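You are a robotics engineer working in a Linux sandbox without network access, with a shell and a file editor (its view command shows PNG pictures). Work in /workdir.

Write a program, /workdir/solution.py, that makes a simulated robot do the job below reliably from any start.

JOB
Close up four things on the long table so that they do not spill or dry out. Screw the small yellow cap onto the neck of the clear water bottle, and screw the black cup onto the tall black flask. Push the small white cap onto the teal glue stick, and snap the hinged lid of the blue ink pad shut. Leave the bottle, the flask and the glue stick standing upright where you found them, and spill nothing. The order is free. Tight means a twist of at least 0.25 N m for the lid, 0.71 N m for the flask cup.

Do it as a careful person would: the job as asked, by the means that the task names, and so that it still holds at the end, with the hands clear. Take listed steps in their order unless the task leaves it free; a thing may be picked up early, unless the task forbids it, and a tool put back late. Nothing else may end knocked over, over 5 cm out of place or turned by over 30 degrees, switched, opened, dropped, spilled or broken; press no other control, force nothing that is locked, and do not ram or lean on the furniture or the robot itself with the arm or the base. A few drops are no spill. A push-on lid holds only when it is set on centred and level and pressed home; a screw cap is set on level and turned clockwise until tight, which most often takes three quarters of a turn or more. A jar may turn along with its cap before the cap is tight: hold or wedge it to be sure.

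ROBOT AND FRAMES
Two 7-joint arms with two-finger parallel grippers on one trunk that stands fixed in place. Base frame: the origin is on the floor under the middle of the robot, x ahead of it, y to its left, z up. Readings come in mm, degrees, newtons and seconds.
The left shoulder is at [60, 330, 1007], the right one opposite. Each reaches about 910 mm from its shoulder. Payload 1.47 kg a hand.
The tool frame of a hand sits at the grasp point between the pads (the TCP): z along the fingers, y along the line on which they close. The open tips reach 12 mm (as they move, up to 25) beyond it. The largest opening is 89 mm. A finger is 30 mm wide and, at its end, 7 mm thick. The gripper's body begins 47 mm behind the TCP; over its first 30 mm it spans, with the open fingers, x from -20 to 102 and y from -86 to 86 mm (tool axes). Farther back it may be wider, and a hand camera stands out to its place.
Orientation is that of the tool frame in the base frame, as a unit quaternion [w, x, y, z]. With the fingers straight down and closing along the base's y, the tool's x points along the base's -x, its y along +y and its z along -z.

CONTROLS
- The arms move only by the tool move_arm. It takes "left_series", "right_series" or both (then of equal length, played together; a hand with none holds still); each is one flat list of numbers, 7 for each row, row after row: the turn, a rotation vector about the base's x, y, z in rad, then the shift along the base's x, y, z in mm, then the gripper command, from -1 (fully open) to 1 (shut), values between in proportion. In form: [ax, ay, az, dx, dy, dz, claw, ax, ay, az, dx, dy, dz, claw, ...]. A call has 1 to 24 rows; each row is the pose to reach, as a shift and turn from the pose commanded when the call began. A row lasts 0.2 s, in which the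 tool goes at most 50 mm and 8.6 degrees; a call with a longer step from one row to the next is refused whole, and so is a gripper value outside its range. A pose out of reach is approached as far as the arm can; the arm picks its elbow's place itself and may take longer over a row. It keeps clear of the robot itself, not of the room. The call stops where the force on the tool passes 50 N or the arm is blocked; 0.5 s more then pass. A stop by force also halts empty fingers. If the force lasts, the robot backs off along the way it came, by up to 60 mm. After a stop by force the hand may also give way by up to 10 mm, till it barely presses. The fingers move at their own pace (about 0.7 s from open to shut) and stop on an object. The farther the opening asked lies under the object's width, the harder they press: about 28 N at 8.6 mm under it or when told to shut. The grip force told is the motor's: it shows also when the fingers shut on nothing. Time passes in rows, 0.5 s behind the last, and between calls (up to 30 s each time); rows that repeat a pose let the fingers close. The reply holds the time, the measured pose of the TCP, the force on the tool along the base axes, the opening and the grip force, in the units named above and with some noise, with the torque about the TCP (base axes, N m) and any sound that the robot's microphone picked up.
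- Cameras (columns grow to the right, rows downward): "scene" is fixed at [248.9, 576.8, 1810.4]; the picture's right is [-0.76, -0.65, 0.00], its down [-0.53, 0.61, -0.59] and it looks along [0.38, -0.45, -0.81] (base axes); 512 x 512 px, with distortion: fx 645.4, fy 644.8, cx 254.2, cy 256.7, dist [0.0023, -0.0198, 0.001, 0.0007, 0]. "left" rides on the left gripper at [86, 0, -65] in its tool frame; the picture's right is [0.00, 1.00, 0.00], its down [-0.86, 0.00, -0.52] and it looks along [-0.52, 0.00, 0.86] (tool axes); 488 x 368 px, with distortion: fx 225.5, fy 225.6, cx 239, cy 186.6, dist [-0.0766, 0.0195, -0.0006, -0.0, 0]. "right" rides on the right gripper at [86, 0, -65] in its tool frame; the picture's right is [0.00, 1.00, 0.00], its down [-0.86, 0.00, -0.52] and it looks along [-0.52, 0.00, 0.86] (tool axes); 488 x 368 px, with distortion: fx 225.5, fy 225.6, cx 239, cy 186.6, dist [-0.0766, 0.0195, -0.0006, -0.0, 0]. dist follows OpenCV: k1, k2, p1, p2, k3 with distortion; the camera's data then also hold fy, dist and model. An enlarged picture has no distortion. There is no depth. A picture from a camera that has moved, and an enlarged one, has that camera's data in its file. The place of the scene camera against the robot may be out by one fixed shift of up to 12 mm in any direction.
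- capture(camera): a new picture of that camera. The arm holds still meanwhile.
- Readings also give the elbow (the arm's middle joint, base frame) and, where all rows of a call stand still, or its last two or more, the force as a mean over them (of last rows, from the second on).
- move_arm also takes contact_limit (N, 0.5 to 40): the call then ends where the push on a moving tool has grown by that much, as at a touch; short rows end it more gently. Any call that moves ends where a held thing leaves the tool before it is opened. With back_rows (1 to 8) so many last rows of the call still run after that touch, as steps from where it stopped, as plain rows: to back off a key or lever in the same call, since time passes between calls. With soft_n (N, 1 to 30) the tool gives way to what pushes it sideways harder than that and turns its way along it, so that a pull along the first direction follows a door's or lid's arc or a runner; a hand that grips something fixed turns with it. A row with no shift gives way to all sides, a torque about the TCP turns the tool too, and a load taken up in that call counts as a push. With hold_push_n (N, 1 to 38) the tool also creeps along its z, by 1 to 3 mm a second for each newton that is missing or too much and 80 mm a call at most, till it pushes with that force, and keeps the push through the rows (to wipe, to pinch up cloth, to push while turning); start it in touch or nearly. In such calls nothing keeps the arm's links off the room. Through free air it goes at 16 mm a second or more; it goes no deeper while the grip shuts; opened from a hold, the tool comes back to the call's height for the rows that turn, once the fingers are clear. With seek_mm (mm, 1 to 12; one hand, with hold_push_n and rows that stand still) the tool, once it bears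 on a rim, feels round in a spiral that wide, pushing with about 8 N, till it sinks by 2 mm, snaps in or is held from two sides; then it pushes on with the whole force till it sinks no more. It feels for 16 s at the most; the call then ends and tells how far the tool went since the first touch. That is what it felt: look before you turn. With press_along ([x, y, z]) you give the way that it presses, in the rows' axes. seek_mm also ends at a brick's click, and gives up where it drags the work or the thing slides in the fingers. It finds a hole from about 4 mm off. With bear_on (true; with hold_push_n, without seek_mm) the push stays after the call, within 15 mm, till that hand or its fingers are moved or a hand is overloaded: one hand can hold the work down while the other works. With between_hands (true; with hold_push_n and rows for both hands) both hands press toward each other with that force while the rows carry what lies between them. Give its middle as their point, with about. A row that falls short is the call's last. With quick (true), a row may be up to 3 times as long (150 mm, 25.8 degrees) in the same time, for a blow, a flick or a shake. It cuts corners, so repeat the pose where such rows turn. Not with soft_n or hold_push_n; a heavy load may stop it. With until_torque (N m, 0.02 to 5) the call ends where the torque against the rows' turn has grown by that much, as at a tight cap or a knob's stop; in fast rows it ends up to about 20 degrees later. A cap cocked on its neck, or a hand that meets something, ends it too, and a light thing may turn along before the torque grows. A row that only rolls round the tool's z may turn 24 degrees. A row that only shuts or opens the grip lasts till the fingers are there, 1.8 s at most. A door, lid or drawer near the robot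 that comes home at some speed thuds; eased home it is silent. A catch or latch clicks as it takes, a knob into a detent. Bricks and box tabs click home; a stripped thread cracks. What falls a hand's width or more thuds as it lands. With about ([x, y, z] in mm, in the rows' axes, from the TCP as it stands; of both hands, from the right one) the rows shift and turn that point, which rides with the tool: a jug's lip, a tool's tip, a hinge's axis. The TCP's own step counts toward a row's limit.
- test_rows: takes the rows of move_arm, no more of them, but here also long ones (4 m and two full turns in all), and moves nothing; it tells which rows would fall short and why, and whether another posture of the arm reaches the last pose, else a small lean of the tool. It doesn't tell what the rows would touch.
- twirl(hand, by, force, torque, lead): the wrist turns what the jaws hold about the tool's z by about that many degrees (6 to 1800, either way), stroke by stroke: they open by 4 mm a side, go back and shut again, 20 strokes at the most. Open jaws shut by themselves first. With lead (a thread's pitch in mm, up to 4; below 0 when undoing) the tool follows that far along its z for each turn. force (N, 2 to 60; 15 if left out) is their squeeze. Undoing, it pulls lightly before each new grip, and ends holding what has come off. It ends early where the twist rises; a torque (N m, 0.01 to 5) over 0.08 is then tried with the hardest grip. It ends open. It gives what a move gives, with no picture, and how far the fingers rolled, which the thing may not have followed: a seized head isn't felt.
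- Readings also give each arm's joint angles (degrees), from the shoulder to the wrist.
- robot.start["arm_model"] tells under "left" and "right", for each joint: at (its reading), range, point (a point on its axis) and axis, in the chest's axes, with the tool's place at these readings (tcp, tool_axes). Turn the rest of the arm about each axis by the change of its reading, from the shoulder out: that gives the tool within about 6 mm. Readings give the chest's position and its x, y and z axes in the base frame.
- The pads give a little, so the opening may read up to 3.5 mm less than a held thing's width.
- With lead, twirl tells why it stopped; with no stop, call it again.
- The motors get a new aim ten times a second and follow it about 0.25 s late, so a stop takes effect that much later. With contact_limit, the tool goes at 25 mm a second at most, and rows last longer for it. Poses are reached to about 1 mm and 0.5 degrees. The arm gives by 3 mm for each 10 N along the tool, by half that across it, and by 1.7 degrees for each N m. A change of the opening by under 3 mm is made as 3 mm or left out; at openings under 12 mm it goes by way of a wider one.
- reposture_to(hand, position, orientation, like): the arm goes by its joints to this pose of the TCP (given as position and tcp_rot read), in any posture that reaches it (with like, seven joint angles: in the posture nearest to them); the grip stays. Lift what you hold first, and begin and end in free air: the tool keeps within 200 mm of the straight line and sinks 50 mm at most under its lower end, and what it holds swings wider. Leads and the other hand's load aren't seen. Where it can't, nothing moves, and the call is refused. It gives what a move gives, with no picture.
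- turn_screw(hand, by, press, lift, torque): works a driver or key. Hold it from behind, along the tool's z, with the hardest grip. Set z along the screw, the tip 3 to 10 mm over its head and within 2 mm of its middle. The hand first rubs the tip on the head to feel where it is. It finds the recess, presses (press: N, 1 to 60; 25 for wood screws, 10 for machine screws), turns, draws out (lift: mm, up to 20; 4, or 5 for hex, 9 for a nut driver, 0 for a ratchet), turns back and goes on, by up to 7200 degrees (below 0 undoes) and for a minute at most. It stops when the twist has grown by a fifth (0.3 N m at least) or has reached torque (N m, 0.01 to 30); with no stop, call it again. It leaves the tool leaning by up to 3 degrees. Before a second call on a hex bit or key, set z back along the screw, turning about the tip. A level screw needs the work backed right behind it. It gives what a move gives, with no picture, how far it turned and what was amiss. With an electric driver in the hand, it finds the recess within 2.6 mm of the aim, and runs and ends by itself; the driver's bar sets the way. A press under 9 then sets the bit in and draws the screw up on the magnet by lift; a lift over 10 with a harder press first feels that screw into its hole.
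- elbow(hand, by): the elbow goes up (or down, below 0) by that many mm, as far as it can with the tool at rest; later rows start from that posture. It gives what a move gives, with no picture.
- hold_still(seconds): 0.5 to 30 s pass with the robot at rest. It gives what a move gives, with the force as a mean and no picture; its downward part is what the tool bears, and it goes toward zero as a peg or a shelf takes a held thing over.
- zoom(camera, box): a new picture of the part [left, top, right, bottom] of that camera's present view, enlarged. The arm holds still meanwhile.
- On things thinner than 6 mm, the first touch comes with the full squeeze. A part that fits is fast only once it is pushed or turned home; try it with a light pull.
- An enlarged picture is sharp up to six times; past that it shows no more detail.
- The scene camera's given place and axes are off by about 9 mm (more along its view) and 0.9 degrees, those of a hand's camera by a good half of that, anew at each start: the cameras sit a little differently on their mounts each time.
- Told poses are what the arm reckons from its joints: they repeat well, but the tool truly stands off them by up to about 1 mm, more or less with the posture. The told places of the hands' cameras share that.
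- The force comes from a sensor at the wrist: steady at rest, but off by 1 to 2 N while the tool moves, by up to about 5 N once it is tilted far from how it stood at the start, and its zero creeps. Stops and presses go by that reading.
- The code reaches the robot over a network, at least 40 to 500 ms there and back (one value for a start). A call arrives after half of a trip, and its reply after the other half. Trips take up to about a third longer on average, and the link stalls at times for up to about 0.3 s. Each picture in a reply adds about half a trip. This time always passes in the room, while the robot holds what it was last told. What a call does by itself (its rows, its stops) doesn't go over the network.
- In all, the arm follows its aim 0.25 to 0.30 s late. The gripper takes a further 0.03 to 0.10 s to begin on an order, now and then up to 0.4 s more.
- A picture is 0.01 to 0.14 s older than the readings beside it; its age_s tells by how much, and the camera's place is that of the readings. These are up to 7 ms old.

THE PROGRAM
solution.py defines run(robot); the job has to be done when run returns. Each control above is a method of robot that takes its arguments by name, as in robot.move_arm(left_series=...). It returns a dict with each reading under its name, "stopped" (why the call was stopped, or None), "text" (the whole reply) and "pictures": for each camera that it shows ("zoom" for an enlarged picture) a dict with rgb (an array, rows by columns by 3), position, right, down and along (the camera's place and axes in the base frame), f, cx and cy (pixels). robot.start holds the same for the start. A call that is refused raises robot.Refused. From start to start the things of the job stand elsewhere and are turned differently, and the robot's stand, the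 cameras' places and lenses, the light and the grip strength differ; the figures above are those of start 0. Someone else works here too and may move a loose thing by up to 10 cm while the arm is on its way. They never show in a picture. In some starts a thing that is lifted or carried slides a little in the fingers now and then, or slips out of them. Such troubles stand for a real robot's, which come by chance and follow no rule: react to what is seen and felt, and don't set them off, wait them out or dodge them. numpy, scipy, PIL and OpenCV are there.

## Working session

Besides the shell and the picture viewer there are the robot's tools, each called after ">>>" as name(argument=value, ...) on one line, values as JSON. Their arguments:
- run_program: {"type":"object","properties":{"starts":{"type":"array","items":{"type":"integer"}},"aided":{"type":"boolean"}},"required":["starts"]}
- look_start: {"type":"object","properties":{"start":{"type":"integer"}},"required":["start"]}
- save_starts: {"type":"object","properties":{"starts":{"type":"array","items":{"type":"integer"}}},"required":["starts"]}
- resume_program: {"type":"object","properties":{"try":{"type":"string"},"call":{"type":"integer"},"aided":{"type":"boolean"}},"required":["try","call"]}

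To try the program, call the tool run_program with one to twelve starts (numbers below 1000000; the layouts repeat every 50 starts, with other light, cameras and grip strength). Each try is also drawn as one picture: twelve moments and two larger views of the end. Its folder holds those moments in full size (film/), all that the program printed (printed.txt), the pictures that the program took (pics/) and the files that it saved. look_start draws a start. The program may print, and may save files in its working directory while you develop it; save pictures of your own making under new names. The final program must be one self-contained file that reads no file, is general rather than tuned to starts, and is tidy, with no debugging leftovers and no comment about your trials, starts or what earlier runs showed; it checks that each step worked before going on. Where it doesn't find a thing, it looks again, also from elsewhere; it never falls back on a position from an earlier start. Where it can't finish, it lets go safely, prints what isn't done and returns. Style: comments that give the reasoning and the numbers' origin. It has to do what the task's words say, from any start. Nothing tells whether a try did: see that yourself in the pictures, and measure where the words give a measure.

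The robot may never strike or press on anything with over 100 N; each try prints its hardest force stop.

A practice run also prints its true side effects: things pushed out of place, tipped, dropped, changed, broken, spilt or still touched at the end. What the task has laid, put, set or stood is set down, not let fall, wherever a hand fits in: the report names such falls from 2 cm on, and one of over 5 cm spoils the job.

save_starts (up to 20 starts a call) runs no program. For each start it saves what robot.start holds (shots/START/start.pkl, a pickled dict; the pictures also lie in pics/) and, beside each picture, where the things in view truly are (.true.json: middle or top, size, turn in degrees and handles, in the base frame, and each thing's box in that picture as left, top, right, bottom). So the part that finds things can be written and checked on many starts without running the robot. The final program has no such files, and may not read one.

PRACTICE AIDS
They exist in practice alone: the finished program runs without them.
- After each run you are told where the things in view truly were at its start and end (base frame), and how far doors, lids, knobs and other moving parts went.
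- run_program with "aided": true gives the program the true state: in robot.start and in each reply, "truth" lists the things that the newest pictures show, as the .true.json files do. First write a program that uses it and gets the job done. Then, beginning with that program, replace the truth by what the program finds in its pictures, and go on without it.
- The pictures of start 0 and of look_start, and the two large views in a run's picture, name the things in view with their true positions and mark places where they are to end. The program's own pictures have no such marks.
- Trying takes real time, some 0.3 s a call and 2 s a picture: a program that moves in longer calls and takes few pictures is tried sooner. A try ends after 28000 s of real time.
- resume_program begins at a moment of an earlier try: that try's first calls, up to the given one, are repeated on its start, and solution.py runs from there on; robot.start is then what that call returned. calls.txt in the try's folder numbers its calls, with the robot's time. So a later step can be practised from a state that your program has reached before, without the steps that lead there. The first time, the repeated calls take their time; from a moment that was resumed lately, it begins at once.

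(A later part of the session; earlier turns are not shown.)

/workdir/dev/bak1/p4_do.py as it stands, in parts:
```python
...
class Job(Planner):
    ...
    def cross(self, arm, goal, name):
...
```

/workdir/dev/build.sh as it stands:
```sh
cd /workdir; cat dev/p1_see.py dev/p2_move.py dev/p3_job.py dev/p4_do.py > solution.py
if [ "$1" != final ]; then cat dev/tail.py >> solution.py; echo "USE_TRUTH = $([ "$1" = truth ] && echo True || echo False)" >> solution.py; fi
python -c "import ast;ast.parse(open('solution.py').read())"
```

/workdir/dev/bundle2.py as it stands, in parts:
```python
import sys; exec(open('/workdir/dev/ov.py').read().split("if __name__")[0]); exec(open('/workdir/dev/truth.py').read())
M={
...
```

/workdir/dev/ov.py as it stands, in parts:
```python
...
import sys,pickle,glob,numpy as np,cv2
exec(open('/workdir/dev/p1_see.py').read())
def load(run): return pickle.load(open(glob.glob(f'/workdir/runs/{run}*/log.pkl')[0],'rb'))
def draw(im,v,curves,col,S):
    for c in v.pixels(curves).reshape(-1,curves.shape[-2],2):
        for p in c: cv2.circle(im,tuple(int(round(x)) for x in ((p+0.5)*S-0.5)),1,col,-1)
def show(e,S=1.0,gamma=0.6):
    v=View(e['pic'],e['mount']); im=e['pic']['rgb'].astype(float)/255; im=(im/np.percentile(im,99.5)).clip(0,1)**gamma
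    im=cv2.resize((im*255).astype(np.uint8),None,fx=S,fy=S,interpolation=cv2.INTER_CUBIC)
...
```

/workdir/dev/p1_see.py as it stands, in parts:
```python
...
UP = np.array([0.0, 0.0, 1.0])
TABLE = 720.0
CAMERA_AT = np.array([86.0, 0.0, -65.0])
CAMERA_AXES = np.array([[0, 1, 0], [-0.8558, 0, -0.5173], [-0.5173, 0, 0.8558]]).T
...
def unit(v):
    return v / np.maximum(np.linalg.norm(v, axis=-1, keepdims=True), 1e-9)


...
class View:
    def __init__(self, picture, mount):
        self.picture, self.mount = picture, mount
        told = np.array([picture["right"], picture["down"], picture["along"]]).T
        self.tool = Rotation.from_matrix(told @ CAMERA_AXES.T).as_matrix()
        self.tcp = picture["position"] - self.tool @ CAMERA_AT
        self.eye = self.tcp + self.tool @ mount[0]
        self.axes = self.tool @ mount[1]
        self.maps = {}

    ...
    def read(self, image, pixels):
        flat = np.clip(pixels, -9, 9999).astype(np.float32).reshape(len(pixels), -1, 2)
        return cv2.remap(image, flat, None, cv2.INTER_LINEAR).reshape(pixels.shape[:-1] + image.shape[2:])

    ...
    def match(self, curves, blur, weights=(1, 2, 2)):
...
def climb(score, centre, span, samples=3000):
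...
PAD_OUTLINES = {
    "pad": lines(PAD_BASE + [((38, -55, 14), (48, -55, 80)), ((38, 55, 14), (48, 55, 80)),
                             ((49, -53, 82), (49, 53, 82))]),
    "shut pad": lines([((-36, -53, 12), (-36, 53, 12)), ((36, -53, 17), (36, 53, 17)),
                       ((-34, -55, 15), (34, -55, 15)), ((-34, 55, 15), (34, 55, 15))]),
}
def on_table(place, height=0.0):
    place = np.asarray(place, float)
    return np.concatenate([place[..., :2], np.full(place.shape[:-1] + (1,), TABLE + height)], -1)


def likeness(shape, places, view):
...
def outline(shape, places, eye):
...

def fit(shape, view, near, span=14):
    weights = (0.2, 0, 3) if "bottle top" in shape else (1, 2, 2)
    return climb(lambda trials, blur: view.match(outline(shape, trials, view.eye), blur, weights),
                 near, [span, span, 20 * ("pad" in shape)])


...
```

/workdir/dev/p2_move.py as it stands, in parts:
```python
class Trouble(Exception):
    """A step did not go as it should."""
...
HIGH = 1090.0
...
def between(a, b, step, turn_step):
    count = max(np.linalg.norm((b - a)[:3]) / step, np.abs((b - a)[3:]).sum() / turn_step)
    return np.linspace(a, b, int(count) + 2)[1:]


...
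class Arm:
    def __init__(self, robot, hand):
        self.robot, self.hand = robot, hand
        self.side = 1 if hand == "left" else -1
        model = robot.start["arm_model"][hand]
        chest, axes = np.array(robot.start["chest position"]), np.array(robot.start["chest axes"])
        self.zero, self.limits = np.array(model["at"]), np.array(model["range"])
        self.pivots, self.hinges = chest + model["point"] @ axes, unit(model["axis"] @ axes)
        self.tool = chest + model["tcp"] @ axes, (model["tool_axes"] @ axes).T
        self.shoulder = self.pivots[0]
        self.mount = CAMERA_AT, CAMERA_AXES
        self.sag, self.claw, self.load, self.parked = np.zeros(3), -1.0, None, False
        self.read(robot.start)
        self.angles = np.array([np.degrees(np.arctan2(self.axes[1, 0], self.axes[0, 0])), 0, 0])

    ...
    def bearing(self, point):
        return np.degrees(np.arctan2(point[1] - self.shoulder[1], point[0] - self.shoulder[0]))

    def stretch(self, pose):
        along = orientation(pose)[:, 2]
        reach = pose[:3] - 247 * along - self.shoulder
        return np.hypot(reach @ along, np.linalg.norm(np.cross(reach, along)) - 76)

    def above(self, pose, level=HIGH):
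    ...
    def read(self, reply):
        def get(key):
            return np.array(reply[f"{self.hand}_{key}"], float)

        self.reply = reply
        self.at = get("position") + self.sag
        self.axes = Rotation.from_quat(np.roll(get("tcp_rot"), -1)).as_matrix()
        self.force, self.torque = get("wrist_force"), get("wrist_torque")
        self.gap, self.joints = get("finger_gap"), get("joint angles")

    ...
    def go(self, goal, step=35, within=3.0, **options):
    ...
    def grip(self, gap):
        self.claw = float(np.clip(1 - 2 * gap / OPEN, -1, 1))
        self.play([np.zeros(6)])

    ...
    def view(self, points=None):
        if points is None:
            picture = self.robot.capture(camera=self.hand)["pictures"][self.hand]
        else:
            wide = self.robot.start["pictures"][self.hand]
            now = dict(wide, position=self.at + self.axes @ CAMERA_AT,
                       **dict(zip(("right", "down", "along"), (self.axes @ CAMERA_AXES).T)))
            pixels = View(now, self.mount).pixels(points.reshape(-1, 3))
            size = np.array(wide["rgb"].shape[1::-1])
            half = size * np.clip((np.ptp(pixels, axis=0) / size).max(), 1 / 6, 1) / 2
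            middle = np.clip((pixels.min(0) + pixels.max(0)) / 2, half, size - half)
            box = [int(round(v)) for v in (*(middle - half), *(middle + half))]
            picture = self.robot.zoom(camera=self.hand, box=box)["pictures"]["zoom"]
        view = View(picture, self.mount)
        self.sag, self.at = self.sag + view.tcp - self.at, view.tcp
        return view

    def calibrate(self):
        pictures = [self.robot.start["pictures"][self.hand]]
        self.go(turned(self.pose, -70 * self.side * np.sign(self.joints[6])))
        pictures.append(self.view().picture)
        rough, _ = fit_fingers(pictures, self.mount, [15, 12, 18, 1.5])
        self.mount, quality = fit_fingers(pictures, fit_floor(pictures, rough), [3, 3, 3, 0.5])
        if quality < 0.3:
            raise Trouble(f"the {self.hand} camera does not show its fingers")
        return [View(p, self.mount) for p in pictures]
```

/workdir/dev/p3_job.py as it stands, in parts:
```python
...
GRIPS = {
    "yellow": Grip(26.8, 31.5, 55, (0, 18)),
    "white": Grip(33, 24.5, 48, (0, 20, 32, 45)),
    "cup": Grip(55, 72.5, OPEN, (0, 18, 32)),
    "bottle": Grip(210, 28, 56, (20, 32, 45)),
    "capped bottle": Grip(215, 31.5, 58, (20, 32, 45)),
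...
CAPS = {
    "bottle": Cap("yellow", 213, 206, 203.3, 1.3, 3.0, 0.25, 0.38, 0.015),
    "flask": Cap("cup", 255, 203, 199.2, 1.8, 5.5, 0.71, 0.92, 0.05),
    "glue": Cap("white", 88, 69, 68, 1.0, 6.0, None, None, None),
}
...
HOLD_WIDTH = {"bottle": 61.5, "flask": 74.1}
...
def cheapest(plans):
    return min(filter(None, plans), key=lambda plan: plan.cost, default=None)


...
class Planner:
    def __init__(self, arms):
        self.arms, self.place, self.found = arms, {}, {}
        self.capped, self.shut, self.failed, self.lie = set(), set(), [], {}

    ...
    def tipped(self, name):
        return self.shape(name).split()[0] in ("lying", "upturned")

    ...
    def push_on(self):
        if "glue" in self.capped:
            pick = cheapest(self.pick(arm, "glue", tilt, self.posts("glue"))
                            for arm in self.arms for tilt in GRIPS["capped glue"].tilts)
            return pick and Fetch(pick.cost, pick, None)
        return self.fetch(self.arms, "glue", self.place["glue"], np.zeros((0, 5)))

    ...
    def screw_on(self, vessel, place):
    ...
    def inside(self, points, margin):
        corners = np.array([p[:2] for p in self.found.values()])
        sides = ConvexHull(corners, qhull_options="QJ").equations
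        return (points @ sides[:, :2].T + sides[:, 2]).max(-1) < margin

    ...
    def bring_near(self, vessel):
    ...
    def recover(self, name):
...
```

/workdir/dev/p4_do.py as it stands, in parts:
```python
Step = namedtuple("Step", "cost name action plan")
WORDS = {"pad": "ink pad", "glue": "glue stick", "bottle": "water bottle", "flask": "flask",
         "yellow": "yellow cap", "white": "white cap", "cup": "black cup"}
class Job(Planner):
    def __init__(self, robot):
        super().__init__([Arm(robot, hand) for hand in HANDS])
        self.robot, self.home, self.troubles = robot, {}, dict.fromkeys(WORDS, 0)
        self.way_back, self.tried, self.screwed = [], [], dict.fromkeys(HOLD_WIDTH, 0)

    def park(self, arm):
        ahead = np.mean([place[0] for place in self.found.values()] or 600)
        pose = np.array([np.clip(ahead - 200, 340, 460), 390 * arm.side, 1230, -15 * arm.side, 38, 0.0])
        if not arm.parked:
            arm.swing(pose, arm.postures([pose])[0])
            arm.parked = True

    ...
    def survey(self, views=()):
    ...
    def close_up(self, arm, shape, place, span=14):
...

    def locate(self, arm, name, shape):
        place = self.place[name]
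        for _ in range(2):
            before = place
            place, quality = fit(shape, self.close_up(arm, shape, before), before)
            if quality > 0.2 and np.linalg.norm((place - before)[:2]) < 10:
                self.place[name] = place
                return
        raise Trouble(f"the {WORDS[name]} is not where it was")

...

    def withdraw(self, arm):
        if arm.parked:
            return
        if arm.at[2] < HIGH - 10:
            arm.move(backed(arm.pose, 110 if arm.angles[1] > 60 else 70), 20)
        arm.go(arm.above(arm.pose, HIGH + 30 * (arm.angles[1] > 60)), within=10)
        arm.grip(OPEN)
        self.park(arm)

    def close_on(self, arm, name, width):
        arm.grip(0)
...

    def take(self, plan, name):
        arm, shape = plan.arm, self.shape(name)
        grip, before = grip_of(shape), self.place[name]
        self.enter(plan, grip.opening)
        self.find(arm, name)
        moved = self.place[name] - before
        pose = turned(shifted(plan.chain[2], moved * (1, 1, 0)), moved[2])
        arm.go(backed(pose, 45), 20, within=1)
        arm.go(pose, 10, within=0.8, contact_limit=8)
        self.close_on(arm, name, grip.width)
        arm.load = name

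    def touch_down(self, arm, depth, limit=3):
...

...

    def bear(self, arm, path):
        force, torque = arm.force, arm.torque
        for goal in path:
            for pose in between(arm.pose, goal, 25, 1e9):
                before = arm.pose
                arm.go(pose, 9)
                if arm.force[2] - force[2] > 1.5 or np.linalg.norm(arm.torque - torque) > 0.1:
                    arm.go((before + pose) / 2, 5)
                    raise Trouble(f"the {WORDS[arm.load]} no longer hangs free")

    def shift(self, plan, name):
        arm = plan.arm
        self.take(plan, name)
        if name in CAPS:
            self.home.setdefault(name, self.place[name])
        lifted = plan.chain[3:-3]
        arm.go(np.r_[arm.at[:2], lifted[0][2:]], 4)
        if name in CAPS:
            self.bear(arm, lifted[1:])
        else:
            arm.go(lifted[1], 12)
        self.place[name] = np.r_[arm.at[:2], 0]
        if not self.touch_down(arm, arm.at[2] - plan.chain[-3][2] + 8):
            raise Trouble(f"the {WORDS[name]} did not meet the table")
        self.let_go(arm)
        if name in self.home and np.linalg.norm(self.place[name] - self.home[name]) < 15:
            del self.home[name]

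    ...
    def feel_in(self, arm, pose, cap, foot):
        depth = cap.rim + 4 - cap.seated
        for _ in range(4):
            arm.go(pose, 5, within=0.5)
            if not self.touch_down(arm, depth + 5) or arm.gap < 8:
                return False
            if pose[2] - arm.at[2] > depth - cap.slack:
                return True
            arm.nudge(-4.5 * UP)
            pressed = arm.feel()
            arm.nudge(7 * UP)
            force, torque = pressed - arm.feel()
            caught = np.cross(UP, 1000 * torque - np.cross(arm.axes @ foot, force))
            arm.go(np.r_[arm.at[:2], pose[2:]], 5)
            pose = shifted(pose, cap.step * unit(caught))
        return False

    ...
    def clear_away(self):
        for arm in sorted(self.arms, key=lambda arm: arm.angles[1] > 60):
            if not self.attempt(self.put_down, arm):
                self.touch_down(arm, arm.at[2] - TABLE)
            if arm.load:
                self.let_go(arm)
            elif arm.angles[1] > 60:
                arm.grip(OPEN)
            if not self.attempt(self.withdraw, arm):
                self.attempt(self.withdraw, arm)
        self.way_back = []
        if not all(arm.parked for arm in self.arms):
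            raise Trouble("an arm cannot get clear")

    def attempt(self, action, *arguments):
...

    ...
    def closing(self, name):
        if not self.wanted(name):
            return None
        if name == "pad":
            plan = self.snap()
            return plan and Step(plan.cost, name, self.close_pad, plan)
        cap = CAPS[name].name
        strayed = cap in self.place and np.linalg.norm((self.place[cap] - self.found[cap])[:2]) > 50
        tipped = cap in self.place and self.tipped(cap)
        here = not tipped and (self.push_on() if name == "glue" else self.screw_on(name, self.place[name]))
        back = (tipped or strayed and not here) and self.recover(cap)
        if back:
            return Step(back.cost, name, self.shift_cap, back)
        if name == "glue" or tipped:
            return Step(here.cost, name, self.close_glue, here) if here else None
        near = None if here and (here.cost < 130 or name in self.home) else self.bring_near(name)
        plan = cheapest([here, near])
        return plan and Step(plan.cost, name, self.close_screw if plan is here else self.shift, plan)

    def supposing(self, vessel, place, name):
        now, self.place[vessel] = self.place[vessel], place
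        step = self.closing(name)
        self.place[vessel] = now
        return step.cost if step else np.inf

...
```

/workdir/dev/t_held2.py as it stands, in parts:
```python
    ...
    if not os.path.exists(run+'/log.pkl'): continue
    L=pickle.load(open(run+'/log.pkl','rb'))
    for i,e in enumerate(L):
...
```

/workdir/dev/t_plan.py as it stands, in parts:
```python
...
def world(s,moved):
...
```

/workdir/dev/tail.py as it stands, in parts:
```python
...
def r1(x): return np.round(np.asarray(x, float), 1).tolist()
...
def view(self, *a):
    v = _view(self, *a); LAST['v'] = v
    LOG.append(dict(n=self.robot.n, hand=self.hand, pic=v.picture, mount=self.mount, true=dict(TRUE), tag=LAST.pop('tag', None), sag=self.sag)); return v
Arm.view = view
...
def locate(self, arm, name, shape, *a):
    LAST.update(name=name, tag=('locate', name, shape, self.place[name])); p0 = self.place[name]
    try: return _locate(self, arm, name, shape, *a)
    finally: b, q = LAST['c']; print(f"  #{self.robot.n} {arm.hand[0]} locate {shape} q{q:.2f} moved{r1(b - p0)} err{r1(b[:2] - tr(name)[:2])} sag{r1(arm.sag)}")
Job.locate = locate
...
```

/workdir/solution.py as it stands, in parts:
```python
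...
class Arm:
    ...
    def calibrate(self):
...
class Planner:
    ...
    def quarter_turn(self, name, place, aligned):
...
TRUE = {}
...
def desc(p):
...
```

```bash
cd /workdir; python - <<'E'
def sub(f,a,b,n=1):
    s=open(f).read(); assert s.count(a)>=1,(f,a); open(f,'w').write(s.replace(a,b))
f='dev/p1_see.py'
sub(f,'''        self.tcp = picture["position"] - self.tool @ CAMERA_AT
''','''        self.tcp = picture["tcp"]
''')
sub(f,'TABLE = 720.0','TABLE = 720.5')
f='dev/p2_move.py'
sub(f,'self.sag, self.claw, self.load, self.parked = np.zeros(3), -1.0, None, False','self.claw, self.load, self.unladen, self.parked = -1.0, None, 0.0, False')
sub(f,'get("position") + self.sag','get("position")')
sub(f,'''            now = dict(wide, position=self.at + self.axes @ CAMERA_AT,
                       **dict(zip(("right", "down", "along"), (self.axes @ CAMERA_AXES).T)))
''','''            now = dict(wide, tcp=self.at, **dict(zip(("right", "down", "along"), (self.axes @ CAMERA_AXES).T)))
''')
sub(f,'''        view = View(picture, self.mount)
        self.sag, self.at = self.sag + view.tcp - self.at, view.tcp
        return view
''','''        return View(dict(picture, tcp=self.at), self.mount)
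''')
sub(f,'''pictures = [self.robot.start["pictures"][self.hand]]''','''pictures = [dict(self.robot.start["pictures"][self.hand], tcp=self.at)]''')
f='dev/p4_do.py'
s=open(f).read(); a=s.index("    def bear("); b=s.index("    def shift(")
s=s[:a]+'''    def bear(self, arm, path):
        before, torque, least = arm.pose, arm.torque, max(2, arm.unladen - arm.force[2] - 1.5)
        for pose in [before, *np.concatenate([between(a, b, 25, 90) for a, b in zip(path, path[1:])])]:
            arm.go(pose, 9)
            if arm.unladen - arm.force[2] < least or np.linalg.norm(arm.torque - torque) > 0.2:
                arm.go((before + pose) / 2, 5)
                raise Trouble(f"the {WORDS[arm.load]} no longer hangs free")
            before = pose

'''+s[b:]
open(f,'w').write(s)
sub(f,'self.bear(arm, lifted[1:])','self.bear(arm, [arm.pose, *lifted[1:]])')
sub(f,'''        self.close_on(arm, name, grip.width)
        arm.load = name
''','''        arm.unladen = arm.force[2]
        self.close_on(arm, name, grip.width)
        arm.load = name
''')
sub(f,'self.touch_down(arm, depth + 5)','self.touch_down(arm, depth + 8)')
sub(f,'def withdraw(self, arm):','def withdraw(self, arm, level):')
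sub(f,'arm.above(arm.pose, HIGH + 30 * (arm.angles[1] > 60))','arm.above(arm.pose, level + 30 * (arm.angles[1] > 60))')
sub(f,'''            if not self.attempt(self.withdraw, arm):
                self.attempt(self.withdraw, arm)
''','''            any(self.attempt(self.withdraw, arm, HIGH + more) for more in (0, 30, 60, 90))
''')
f='dev/tail.py'
sub(f,', sag=self.sag','')
sub(f,' sag{r1(arm.sag)}','')
f='dev/ov.py'
sub(f,"def load(run): return pickle.load(open(glob.glob(f'/workdir/runs/{run}*/log.pkl')[0],'rb'))","""def load(run):
    L=pickle.load(open(glob.glob(f'/workdir/runs/{run}*/log.pkl')[0],'rb'))
    for e in L:
        p=e['pic']
        if 'tcp' not in p: p['tcp']=p['position']-np.array([p['right'],p['down'],p['along']]).T@CAMERA_AXES.T@CAMERA_AT-e['sag']
    return L""")
E
sed -i "s/L=pickle.load(open(run+'\/log.pkl','rb'))/L=load(os.path.basename(run))/" dev/t_held2.py; bash dev/build.sh log; timeout 570 python dev/t_plan.py "[5,9,17,28,37,47]" m
```

```text
5flask P9 G40 B124 32s   FAIL
9flask P0 G20 b> B120 b< 28s   FAIL
17flask P36 G20 b> B121 b< 43s   FAIL
28flask P9 G13 b> B122 b< 40s   FAIL
37bottle P0 G20 f>L45 F96 f<L45 78s   FAIL
47bottle P9 G17 f> F127 f< 32s   FAIL
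```

```bash
cd /workdir; cat > dev/t_far.py <<'E'
import sys; sys.argv=['x','[]','m']
exec(open('dev/t_plan.py').read())
for s in [5,9,17,28,37,47,50,55,56,81,84]:
    P,n=world(s,True); p=P.place[n]
    if n not in HOLD_WIDTH: print(s,n); continue
    o=[]
    for arm in P.arms:
        o.append([int(arm.stretch(np.r_[on_table(p,GRIPS[n].height),arm.bearing(p),t,0])) for t in (32,45,58,70)])
    print(s,n,P.found[n][:2].round(),p[:2].round(),'inside',P.inside(p[None,:2],25)[0],o)
E
python dev/t_far.py
```

```text
5 flask [ 737. -174.] [ 794. -216.] inside False [[728, 689, 665, 658], [559, 518, 493, 487]]
9 flask [ 763. -184.] [ 818. -246.] inside False [[765, 726, 702, 695], [578, 538, 513, 506]]
17 flask [ 778. -244.] [ 810. -178.] inside False [[718, 680, 655, 648], [580, 540, 515, 508]]
28 flask [ 701. -384.] [ 787. -392.] inside False [[836, 798, 774, 767], [545, 505, 479, 473]]
37 bottle [610. 452.] [511. 451.] inside False [[287, 242, 217, 218], [712, 675, 652, 647]]
47 bottle [833. 335.] [869. 278.] inside False [[622, 584, 561, 556], [821, 784, 762, 756]]
50 bottle [825. 236.] [872. 263.] inside False [[625, 587, 564, 559], [815, 778, 755, 750]]
55 flask [ 737. -174.] [ 789. -184.] inside False [[705, 666, 642, 635], [559, 519, 494, 487]]
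56 bottle [800. 140.] [826.  72.] inside False [[619, 581, 558, 553], [675, 637, 615, 609]]
81 cup
84 bottle [791.  82.] [824.  10.] inside False [[639, 601, 578, 573], [647, 609, 586, 581]]
```

```bash
cd /workdir; python - <<'E'
def sub(f,a,b,n=1):
    s=open(f).read(); assert s.count(a)>=1,(f,a); open(f,'w').write(s.replace(a,b))
f='dev/p3_job.py'
sub(f,'self.arms, self.place, self.found = arms, {}, {}','self.arms, self.place, self.found, self.home = arms, {}, {}, {}')
sub(f,'''        corners = np.array([p[:2] for p in self.found.values()])
        sides = ConvexHull(corners, qhull_options="QJ").equations
''','''        standing = [place for name, place in self.place.items() if name not in self.lie]
        corners = np.array([*self.found.values(), *self.home.values(), *standing])[:, :2]
        sides = ConvexHull(corners, qhull_options="QJ").equations
''')
f='dev/p4_do.py'
sub(f,'self.robot, self.home, self.troubles = robot, {}, dict.fromkeys(WORDS, 0)','self.robot, self.troubles = robot, dict.fromkeys(WORDS, 0)')
E
bash dev/build.sh log; (timeout 570 python dev/t_plan.py "range(0,40)" m > /tmp/a.txt & timeout 570 python dev/t_plan.py "range(40,80)" m > /tmp/b.txt; wait); cat /tmp/a.txt /tmp/b.txt
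```

```text
0glue P17 G32 b> B124 b< f> F73 f< 16s 
1cup P0 G0 b> B120 b< F112 7s 
2yellow P0 cap> b> B120 b< F117 G62 15s 
3white P9 G32 b> B124 b< f> F73 f< 12s 
4pad P0 G0 b> B121 b< f> F103 f< 12s 
5flask P9 G40 B124 f> F77 f< 5s 
6cup P9 G40 b> B120 b< cap> f> F73 f< 13s 
7glue P15 G16 b> B123 b< f> F73 f< 11s 
8yellow G20 P39 cap> b> B121 b< f> F137 f< 16s 
9flask P0 G20 b> B120 b< f> F96 f< 12s 
10pad P16 G32 b> B124 b< f> F82 f< 13s 
11white G4 P9 b> B122 b< f> F177 f< 14s 
12yellow G0 cap> b> B123 P90 b< f> F76 f< 21s 
13flask P0 G20 b> B120 b< F81 5s 
14flask P9 G45 b> B121 b< F77 8s 
15glue P0 G20 b> B121 b< f> F73 f< 13s 
16cup P0 G20 b> B120 b< f> F81 f< 15s 
17flask P36 G20 b> B121 b< f> F81 f< 19s 
18yellow P9 G50 cap> b> B124 b< f> F104 f< 21s 
19cup P9 G34 b> B124 b< cap> f> F73 f< 19s 
20yellow G20 P52 b> B120 b< f> F85 f< 16s 
21bottle G8 P34 B128 F109 5s 
22yellow P17 G20 b> B120 b< F117 9s 
23glue P18 G50 b> B120 b< f> F96 f< 17s 
24yellow G0 P11 B162 F84 10s 
25white G0 P14 B124 f> F77 f< 6s 
26cup P0 G12 b> B120 b< f> F90 f< 14s 
27glue G0 P9 b> B122 b< f> F177 f< 15s 
28flask P9 G13 b> B122 b< f> F77 f< 12s 
29white P9 G38 b> B124 b< f> F73 f< 16s 
30yellow P21 G27 B120 f> F73 f< 6s 
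31pad G0 P6 b> B128 b< f> F98 f< 16s 
32white P50 G20 b> B120 b< f> F77 f< 15s 
33cup P0 G20 b> B120 b< cap> f> F103 f< 16s 
34white P0 G0 b> B128 b< f> F77 f< 16s 
35yellow P9 G41 b> B124 b< f> F73 f< 15s 
36white P9 G24 b> B124 b< f> F77 f< 15s 
37bottle P0 G20 b> B120 b< f>L45 F77 f<L45 17s 
38cup P9 G20 b> B124 b< cap> f> F73 f< 20s 
39cup P12 G26 b> B124 b< f> F73 f< 17s 
40bottle P0 G20 b> B120 b< f> F77 f< 15s 
41pad P9 b>L45 B128 b< f> F78 f< G138 20s 
42bottle P0 G0 b> B120 b< f> F85 f< 12s 
43glue P39 b> B122 b< f>L45 F76 f<L45 f> G20 f< 15s 
44white G11 P16 B124 F91 3s 
45cup P9 B130 cap> f> F125 f< b>L45 G0 b<L45 12s 
46pad G0 P9 b> B120 b< f> F77 f< 14s 
47bottle P9 G17 b> B124 b< f> F127 f< 11s 
48yellow P15 cap> b> B124 b< f> F105 f< G65 20s 
49yellow P9 G34 b> B120 b< f> F73 f< 10s 
50bottle P9 G32 b> B124 b< f> F73 f< 12s 
51pad P0 G0 b> B125 b< F98 6s 
52glue P0 b> G41 B120 b< F117 8s 
53white P9 G32 b> B124 b< f> F73 f< 12s 
54yellow P0 G0 b> B121 b< f> F73 f< 11s 
55flask P9 G40 B124 f> F77 f< 6s 
56bottle P9 G13 b> B122 b< f> F73 f< 12s 
57glue G0 P15 b> B123 b< f> F73 f< 13s 
58yellow G20 P39 cap> b> B121 b< f> F137 f< 22s 
59cup P18 G20 b> B120 b< f> F77 f< 15s 
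60yellow P9 G32 b> B124 b< f> F73 f< 14s 
61yellow G8 P9 cap> b> B122 b< f> F177 f< 19s 
62glue G0 b> B133 b< f> P24 F77 f< 23s 
63cup P9 G20 b> B120 b< F77 5s 
64pad P0 G41 b> B123 b< F124 7s 
65white P0 G0 b> B121 b< f> F77 f< 13s 
66pad P9 G20 b> B120 b< F119 7s 
67cup P36 G20 b> B121 b< cap> f> F77 f< 16s 
68cup P9 G50 b> B124 b< cap> cap> f> F77 f< 15s 
69cup P9 G34 b> B124 b< cap> f> F73 f< 15s 
70yellow G20 P52 cap> b> B121 b< f> F85 f< 19s 
71yellow P34 b> B120 G66 b< F109 13s 
72flask P17 G20 b> B120 b< F113 7s 
73cup b> B120 b< cap> f> F96 f< P59 G68 50s 
74flask P0 G0 B123 F76 3s 
75yellow G4 P14 B124 f> F77 f< 7s 
76flask P0 G12 b> B120 b< F73 6s 
77bottle G0 P9 b>L45 B122 b< f> F177 f< 19s 
78cup P9 G13 b> B122 b< cap> f> F77 f< 17s 
79pad P9 G38 b> B128 b< f> F77 f< 17s 
```

```bash
cd /workdir; python - <<'E'
def sub(f,a,b,n=1):
    s=open(f).read(); assert s.count(a)>=1,(f,a); open(f,'w').write(s.replace(a,b))
f='dev/p4_do.py'
s=open(f).read(); a=s.index("        cap = CAPS[name].name\n        strayed"); b=s.index("    def supposing(")
s=s[:a]+'''        cap = CAPS[name].name
        if cap not in self.place or not self.tipped(cap):
            here = self.push_on() if name == "glue" else self.screw_on(name, self.place[name])
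            stays = name == "glue" or here and (here.cost < 130 or name in self.home)
            plan = cheapest([here, None if stays else self.bring_near(name)])
            if plan:
                action = self.shift if plan is not here else self.close_glue if name == "glue" else self.close_screw
                return Step(plan.cost, name, action, plan)
        plan = cap in self.place and self.recover(cap)
        return Step(plan.cost, name, self.shift_cap, plan) if plan else None

'''+s[b:]
open(f,'w').write(s)
E
cat > dev/t_abs.py <<'E'
import sys,glob,re,os; sys.path.insert(0,'dev')
from ov import *
np.set_printoptions(suppress=True,linewidth=200,precision=2)
T={};F={}; R=np.random.default_rng(0)
H={'yellow':8,'white':20,'cup':40,'glue':60,'bottle':200,'flask':253,'pad':10}
for d in sorted(glob.glob('runs/022_*')+glob.glob('runs/029_*')+glob.glob('runs/023_start5[1256]')):
    L=load(os.path.basename(d))
    for e in L:
        g=e['tag']
        if not g or g[0]!='locate': continue
        shape=g[2]; v=View(e['pic'],e['mount']); b,q=fit(shape,v,g[3]); T.setdefault(shape,[]).append(q)
        # the thing stands 25..60 mm from where it is sought: only part of it, or of its clutter, is in range
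        for k in range(2):
            a=R.uniform(0,7); p=b+R.uniform(25,50)*np.array([np.cos(a),np.sin(a),0]); F.setdefault(shape,[]).append(fit(shape,v,p,10)[1])
for k in sorted(T): print(f"{k:18s}",len(T[k]),np.sort(T[k])[:4],np.sort(F[k])[-4:])
E
python dev/t_abs.py
```

```text
bottle side        18 [0.29 0.3  0.3  0.31] [0.17 0.21 0.23 0.28]
bottle top         30 [0.62 0.64 0.66 0.66] [0.17 0.18 0.23 0.26]
capped bottle top  16 [0.64 0.66 0.68 0.68] [0.15 0.17 0.18 0.2 ]
capped flask top   16 [0.47 0.48 0.52 0.53] [0.15 0.15 0.15 0.17]
capped glue        12 [0.65 0.69 0.69 0.69] [0.13 0.13 0.16 0.16]
capped glue top    4 [0.71 0.74 0.79 0.82] [0.11 0.11 0.12 0.17]
cup                15 [0.34 0.38 0.4  0.45] [0.11 0.11 0.13 0.19]
flask side         16 [0.45 0.45 0.49 0.5 ] [0.36 0.37 0.37 0.44]
flask top          33 [0.46 0.49 0.55 0.57] [0.12 0.12 0.14 0.18]
glue               12 [0.74 0.74 0.75 0.76] [0.1  0.11 0.16 0.16]
glue top           5 [0.75 0.76 0.78 0.82] [0.06 0.06 0.08 0.11]
pad                16 [0.35 0.36 0.36 0.43] [0.27 0.29 0.29 0.33]
shut pad           12 [0.57 0.62 0.62 0.67] [0.29 0.3  0.35 0.39]
white              16 [0.65 0.71 0.71 0.72] [0.1  0.1  0.1  0.11]
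yellow             17 [0.78 0.8  0.81 0.81] [0.11 0.11 0.11 0.14]
```

```bash
cd /workdir; cat > dev/t_abs.py <<'E'
import sys,glob,re,os; sys.path.insert(0,'dev')
from ov import *
np.set_printoptions(suppress=True,linewidth=200,precision=2)
T={};F={}; R=np.random.default_rng(0)
def m(shape,v,b):
    c=outline(shape,b[None],v.eye); w=(0.2,0,3) if 'bottle top' in shape else (1,2,2)
    return min(v.match(c[:,k::2],0.9,w)[0] for k in (0,1)), likeness(shape.replace(' top','').replace(' side',''),b[None],v)[0]
for d in sorted(glob.glob('runs/022_*')+glob.glob('runs/029_*')+glob.glob('runs/023_start5[1256]')):
    L=load(os.path.basename(d))
    for e in L:
        g=e['tag']
        if not g or g[0]!='locate' or 'side' not in g[2]: continue
        shape=g[2]; v=View(e['pic'],e['mount']); b,q=fit(shape,v,g[3]); T.setdefault(shape,[]).append((q,*m(shape,v,b)))
        for k in range(8):
            a=R.uniform(0,7); p=b+R.uniform(30,80)*np.array([np.cos(a),np.sin(a),0]); c,q=fit(shape,v,p,10)
            t=unit((b*(1,1,0)-v.eye)*(1,1,0)); F.setdefault(shape,[]).append((q,*m(shape,v,c),(c-b)@t,np.cross(c-b,t)[2]))
for k in sorted(T):
    t=np.array(T[k]); f=np.array(F[k]); print(k,'true minside',np.sort(t[:,1])[:6],'col',np.sort(t[:,2])[:4]); print(f[np.argsort(-f[:,1])[:8]])
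E
python dev/t_abs.py; python - <<'E'
import glob,re,numpy as np
for f in sorted(glob.glob('/workdir/runs/02[379]_*/printed.txt')):
    last={}
    for line in open(f):
        if ' survey ' in line:
            now={n:np.array(eval(p)) for n,q,p in re.findall(r'(\w+) (\d\.\d\d)(\[.*?\])',line)}
            for n in now:
                if n in last and n not in('bottle','flask') and np.linalg.norm(now[n]-last[n])>15: print(f[14:25],line[:10],n,last[n],now[n])
            last=now
E
```

```text
bottle side true minside [0.26 0.27 0.27 0.27 0.28 0.28] col [0.25 0.25 0.25 0.27]
[[  0.27   0.25   0.05 -15.98  59.51]
 [  0.18   0.16   0.06  -6.94  64.02]
 [  0.19   0.15   0.07 -49.87  54.79]
 [  0.19   0.15   0.07 -50.74  54.24]
 [  0.19   0.15   0.   -29.56  59.94]
 [  0.28   0.14   0.5   34.16  -5.33]
 [  0.19   0.14   0.04 -52.55   7.98]
 [  0.19   0.14   0.04 -52.54   7.99]]
flask side true minside [0.39 0.42 0.43 0.43 0.47 0.48] col [0.8 0.8 0.8 0.8]
[[  0.24   0.13   0.4  -65.02  12.81]
 [  0.35   0.12   1.    21.34  -4.39]
 [  0.12   0.11   0.46 -31.92  31.54]
 [  0.12   0.11   0.46 -31.91  31.54]
 [  0.33   0.1    0.41 -12.98  73.99]
 [  0.32   0.09   0.16  30.27  82.04]
 [  0.11   0.09   0.09 -51.49  34.5 ]
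 [  0.23   0.09   0.4  -61.27   8.97]]
023_start50 #128 t233  yellow [650 472] [632 468]
023_start50 #168 t308  yellow [632 468] [924 156]
023_start51 #129 t256  yellow [500 418] [542 488]
027_start50 #132 t238  yellow [650 472] [650 450]
029_start50 #137 t249  yellow [652 472] [654 450]
```

```bash
cd /workdir; sed -i "s/ or 'side' not in g\[2\]: continue/: continue/; s/for k in range(8):/for k in range(2):/; s/print(f\[np.argsort(-f\[:,1\])\[:8\]\])/print('    false',np.sort(f[:,1])[-4:])/; s/glob.glob('runs\/023_start5\[1256\]')/glob.glob('runs\/023_*')/" dev/t_abs.py; python dev/t_abs.py
```

```text
bottle side true minside [0.24 0.26 0.27 0.27 0.27 0.28] col [0.25 0.25 0.25 0.27]
    false [0.11 0.11 0.13 0.14]
bottle top true minside [0.58 0.62 0.63 0.63 0.64 0.64] col [0.23 0.25 0.25 0.25]
    false [0.1  0.11 0.12 0.13]
capped bottle top true minside [0.61 0.63 0.66 0.67 0.68 0.7 ] col [0.23 0.25 0.25 0.25]
    false [0.1  0.1  0.12 0.12]
capped flask top true minside [0.29 0.42 0.43 0.44 0.46 0.47] col [0.   0.01 0.09 0.1 ]
    false [0.08 0.1  0.11 0.12]
capped glue true minside [0.64 0.66 0.67 0.68 0.69 0.7 ] col [0. 0. 0. 0.]
    false [0.04 0.05 0.05 0.05]
capped glue top true minside [0.69 0.74 0.77 0.82] col [0. 0. 1. 1.]
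    false [0.02 0.03 0.03 0.03]
cup true minside [0.3  0.33 0.34 0.35 0.36 0.37] col [0.31 0.46 0.46 0.46]
    false [0.06 0.06 0.06 0.07]
flask side true minside [0.39 0.42 0.43 0.43 0.47 0.47] col [0.8 0.8 0.8 0.8]
    false [0.08 0.08 0.09 0.12]
flask top true minside [0.41 0.45 0.45 0.48 0.52 0.53] col [0.   0.02 0.03 0.03]
    false [0.07 0.07 0.07 0.08]
glue true minside [0.67 0.72 0.73 0.73 0.74 0.75] col [0.8  0.9  0.96 0.97]
    false [0.05 0.05 0.05 0.06]
glue top true minside [0.73 0.74 0.77 0.81 0.82] col [0.86 0.98 0.98 1.  ]
    false [0.01 0.01 0.02 0.05]
pad true minside [0.11 0.18 0.2  0.2  0.21 0.21] col [0.5  0.5  0.5  0.52]
    false [0.13 0.13 0.19 0.28]
shut pad true minside [0.33 0.36 0.43 0.6  0.68 0.75] col [0.97 1.   1.   1.  ]
    false [0.2  0.2  0.24 0.26]
white true minside [0.62 0.69 0.71 0.71 0.71 0.72] col [1. 1. 1. 1.]
    false [0.05 0.05 0.06 0.08]
yellow true minside [0.76 0.8  0.8  0.81 0.81 0.81] col [1. 1. 1. 1.]
    false [0.07 0.07 0.07 0.08]
```

```bash
cd /workdir; python - <<'E'
def sub(f,a,b,n=1):
    s=open(f).read(); assert s.count(a)>=1,(f,a); open(f,'w').write(s.replace(a,b))
f='dev/p1_see.py'
sub(f,'''def fit(shape, view, near, span=14):
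    weights = (0.2, 0, 3) if "bottle top" in shape else (1, 2, 2)
    return climb(lambda trials, blur: view.match(outline(shape, trials, view.eye), blur, weights),
                 near, [span, span, 20 * ("pad" in shape)])
''','''def channels(shape):
    return (0.2, 0, 3) if "bottle top" in shape else (1, 2, 2)


def fit(shape, view, near, span=14):
    return climb(lambda trials, blur: view.match(outline(shape, trials, view.eye), blur, channels(shape)),
                 near, [span, span, 20 * ("pad" in shape)])


def is_there(shape, view, place):
    curves = outline(shape, place[None], view.eye)
    if shape in PAD_OUTLINES:
        return view.match(curves, 0.9)[0] > 0.22 and likeness(shape, place[None], view)[0] > 0.2
    return min(view.match(curves[:, flank::2], 0.9, channels(shape))[0] for flank in (0, 1)) > 0.17
''')
f='dev/p4_do.py'
sub(f,'''            before = place
            place, quality = fit(shape, self.close_up(arm, shape, before), before)
            if quality > 0.2 and np.linalg.norm((place - before)[:2]) < 10:
''','''            before, view = place, self.close_up(arm, shape, place)
            place, _ = fit(shape, view, before)
            if is_there(shape, view, place) and np.linalg.norm((place - before)[:2]) < 10:
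''')
E
cat > dev/x_flip.py <<'E'

# sandbox: tip the caps over, forget how they lie, then do the job
_work = Job.work
def work(self):
    views = [view for arm in self.arms for view in arm.calibrate()]
    for arm in self.arms: self.park(arm)
    self.survey(views)
    R = np.random.default_rng(int(self.place['flask'][0]))
    for vessel, cap in CAPS.items():
        name = cap.name; self.lie[name] = "standing " + name
        for k in range(R.integers(1, 3)):
            place = self.place[name]
            plan = self.quarter_turn(name, place + (0, 0, 180 * k), k == 1)
            print('SANDBOX', name, k, desc(plan), plan and plan.cost)
            if not plan: break
            ok = self.attempt(self.shift_cap, plan, vessel)
            self.clear_away()
            for a in self.arms: a.view()
            print('   truth', TRUE[name]['centre'], TRUE[name]['tilt'], 'believed', self.lie[name], r1(self.place[name]))
            if not ok: break
    for name in self.lie:
        self.lie[name] = "standing " + name; self.place[name] = self.place[name] * (1, 1, 0) + (30, 0, 0)
    print('SANDBOX done')
    for arm in self.arms: arm.calibrate = lambda: []
    _work(self)
Job.work = work
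E
bash dev/build.sh log; cat dev/x_flip.py >> solution.py
```

```text
(no output)
```

>>> run_program(starts=[33,6,14,21], aided=true)

```text
start 33: the program ran to its end; ended at 1674 s after 831 calls; force stops 0; side effects: none; picture: runs/031_start33/film.png
truly, at the start (base frame, mm): water bottle middle [536.0, 568.0, 826.0], turned -27.0 degrees; vacuum flask middle [761.0, -360.0, 846.0], turned 93.0 degrees; glue stick middle [760.0, 333.0, 764.0], turned -110.0 degrees; ink pad lid middle [667.0, -60.0, 764.0], turned to 100.0 degrees (shut 0.0, open 174.0)
truly, at the end (base frame, mm): water bottle middle [536.0, 568.0, 826.0], turned -27.0 degrees; vacuum flask middle [761.0, -358.0, 846.0], turned 89.0 degrees; glue stick middle [762.0, 333.0, 764.0], turned -110.0 degrees; ink pad lid middle [621.0, -60.0, 734.0], turned to -0.0 degrees (shut 0.0, open 174.0); lid middle [536.0, 568.0, 930.0], turned -94.0 degrees; flask cup middle [761.0, -358.0, 952.0], turned -45.0 degrees
truly, parts that move: ink pad lid turns from 0 (shut) to 174 (open) degrees: 100 at the start, -0 to 100 on the way, -0 at the end; kitchen scale tare button slides from 0 (shut) to 2 (open) mm: -0 at the start, -0 to -0 on the way, -0 at the end; dial turns from 0 (shut) to 355 (open) degrees: 0 at the start, 0 to 0 on the way, 0 at the end

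start 6: the program ran to its end; ended at 1069 s after 531 calls; force stops 0; side effects: none; picture: runs/031_start6/film.png
truly, at the start (base frame, mm): water bottle middle [800.0, 140.0, 826.0], turned -108.0 degrees; vacuum flask middle [777.0, -180.0, 846.0], turned 86.0 degrees; glue stick middle [702.0, 163.0, 764.0], turned 102.0 degrees; ink pad lid middle [667.0, -10.0, 764.0], turned to 100.0 degrees (shut 0.0, open 174.0)
truly, at the end (base frame, mm): water bottle middle [801.0, 139.0, 826.0], turned -109.0 degrees; vacuum flask middle [778.0, -179.0, 846.0], turned 75.0 degrees; glue stick middle [702.0, 163.0, 764.0], turned 102.0 degrees; ink pad lid middle [621.0, -11.0, 734.0], turned to -0.0 degrees (shut 0.0, open 174.0)
truly, parts that move: ink pad lid turns from 0 (shut) to 174 (open) degrees: 100 at the start, -0 to 100 on the way, -0 at the end; kitchen scale tare button slides from 0 (shut) to 2 (open) mm: -0 at the start, -0 to -0 on the way, -0 at the end; dial turns from 0 (shut) to 355 (open) degrees: 0 at the start, 0 to 0 on the way, 0 at the end; purple lid three-dot clip turns from 90 (shut) to 0 (open) degrees: 12 at the start, 12 to 12 on the way, 12 at the end

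start 14: the program ran to its end; ended at 876 s after 477 calls; force stops 0; side effects: none; picture: runs/031_start14/film.png
truly, at the start (base frame, mm): water bottle middle [806.0, 443.0, 826.0], turned 30.0 degrees; vacuum flask middle [611.0, -179.0, 846.0], turned -168.0 degrees; glue stick middle [764.0, -55.0, 764.0], turned -45.0 degrees; ink pad lid middle [667.0, -10.0, 764.0], turned to 100.0 degrees (shut 0.0, open 174.0)
truly, at the end (base frame, mm): water bottle middle [807.0, 443.0, 826.0], turned 28.0 degrees; vacuum flask middle [611.0, -178.0, 846.0], turned -168.0 degrees; glue stick middle [765.0, -56.0, 764.0], turned -45.0 degrees; ink pad lid middle [621.0, -11.0, 734.0], turned to -0.0 degrees (shut 0.0, open 174.0); flask cup middle [611.0, -178.0, 952.0], turned -71.0 degrees
truly, parts that move: ink pad lid turns from 0 (shut) to 174 (open) degrees: 100 at the start, -0 to 100 on the way, -0 at the end; kitchen scale tare button slides from 0 (shut) to 2 (open) mm: -0 at the start, -0 to -0 on the way, -0 at the end; dial turns from 0 (shut) to 355 (open) degrees: 0 at the start, 0 to 0 on the way, 0 at the end

start 21: the program ran to its end; ended at 627 s after 323 calls; force stops 0; side effects: none; picture: runs/031_start21/film.png
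truly, at the start (base frame, mm): water bottle middle [524.0, 196.0, 826.0], turned 25.0 degrees; vacuum flask middle [493.0, -300.0, 846.0], turned 115.0 degrees; glue stick middle [681.0, -116.0, 764.0], turned -126.0 degrees; ink pad lid middle [617.0, -110.0, 764.0], turned to 100.0 degrees (shut 0.0, open 174.0)
truly, at the end (base frame, mm): water bottle middle [524.0, 196.0, 826.0], turned 25.0 degrees; vacuum flask middle [492.0, -302.0, 846.0], turned 112.0 degrees; glue stick middle [682.0, -116.0, 764.0], turned -126.0 degrees; ink pad lid middle [571.0, -110.0, 734.0], turned to -0.0 degrees (shut 0.0, open 174.0); flask cup middle [492.0, -302.0, 952.0], turned -147.0 degrees; lid middle [524.0, 196.0, 930.0], turned -96.0 degrees
truly, parts that move: ink pad lid turns from 0 (shut) to 174 (open) degrees: 100 at the start, -0 to 100 on the way, -0 at the end; kitchen scale tare button slides from 0 (shut) to 2 (open) mm: -0 at the start, -0 to -0 on the way, -0 at the end; dial turns from 0 (shut) to 355 (open) degrees: 0 at the start, 0 to 0 on the way, 0 at the end
```

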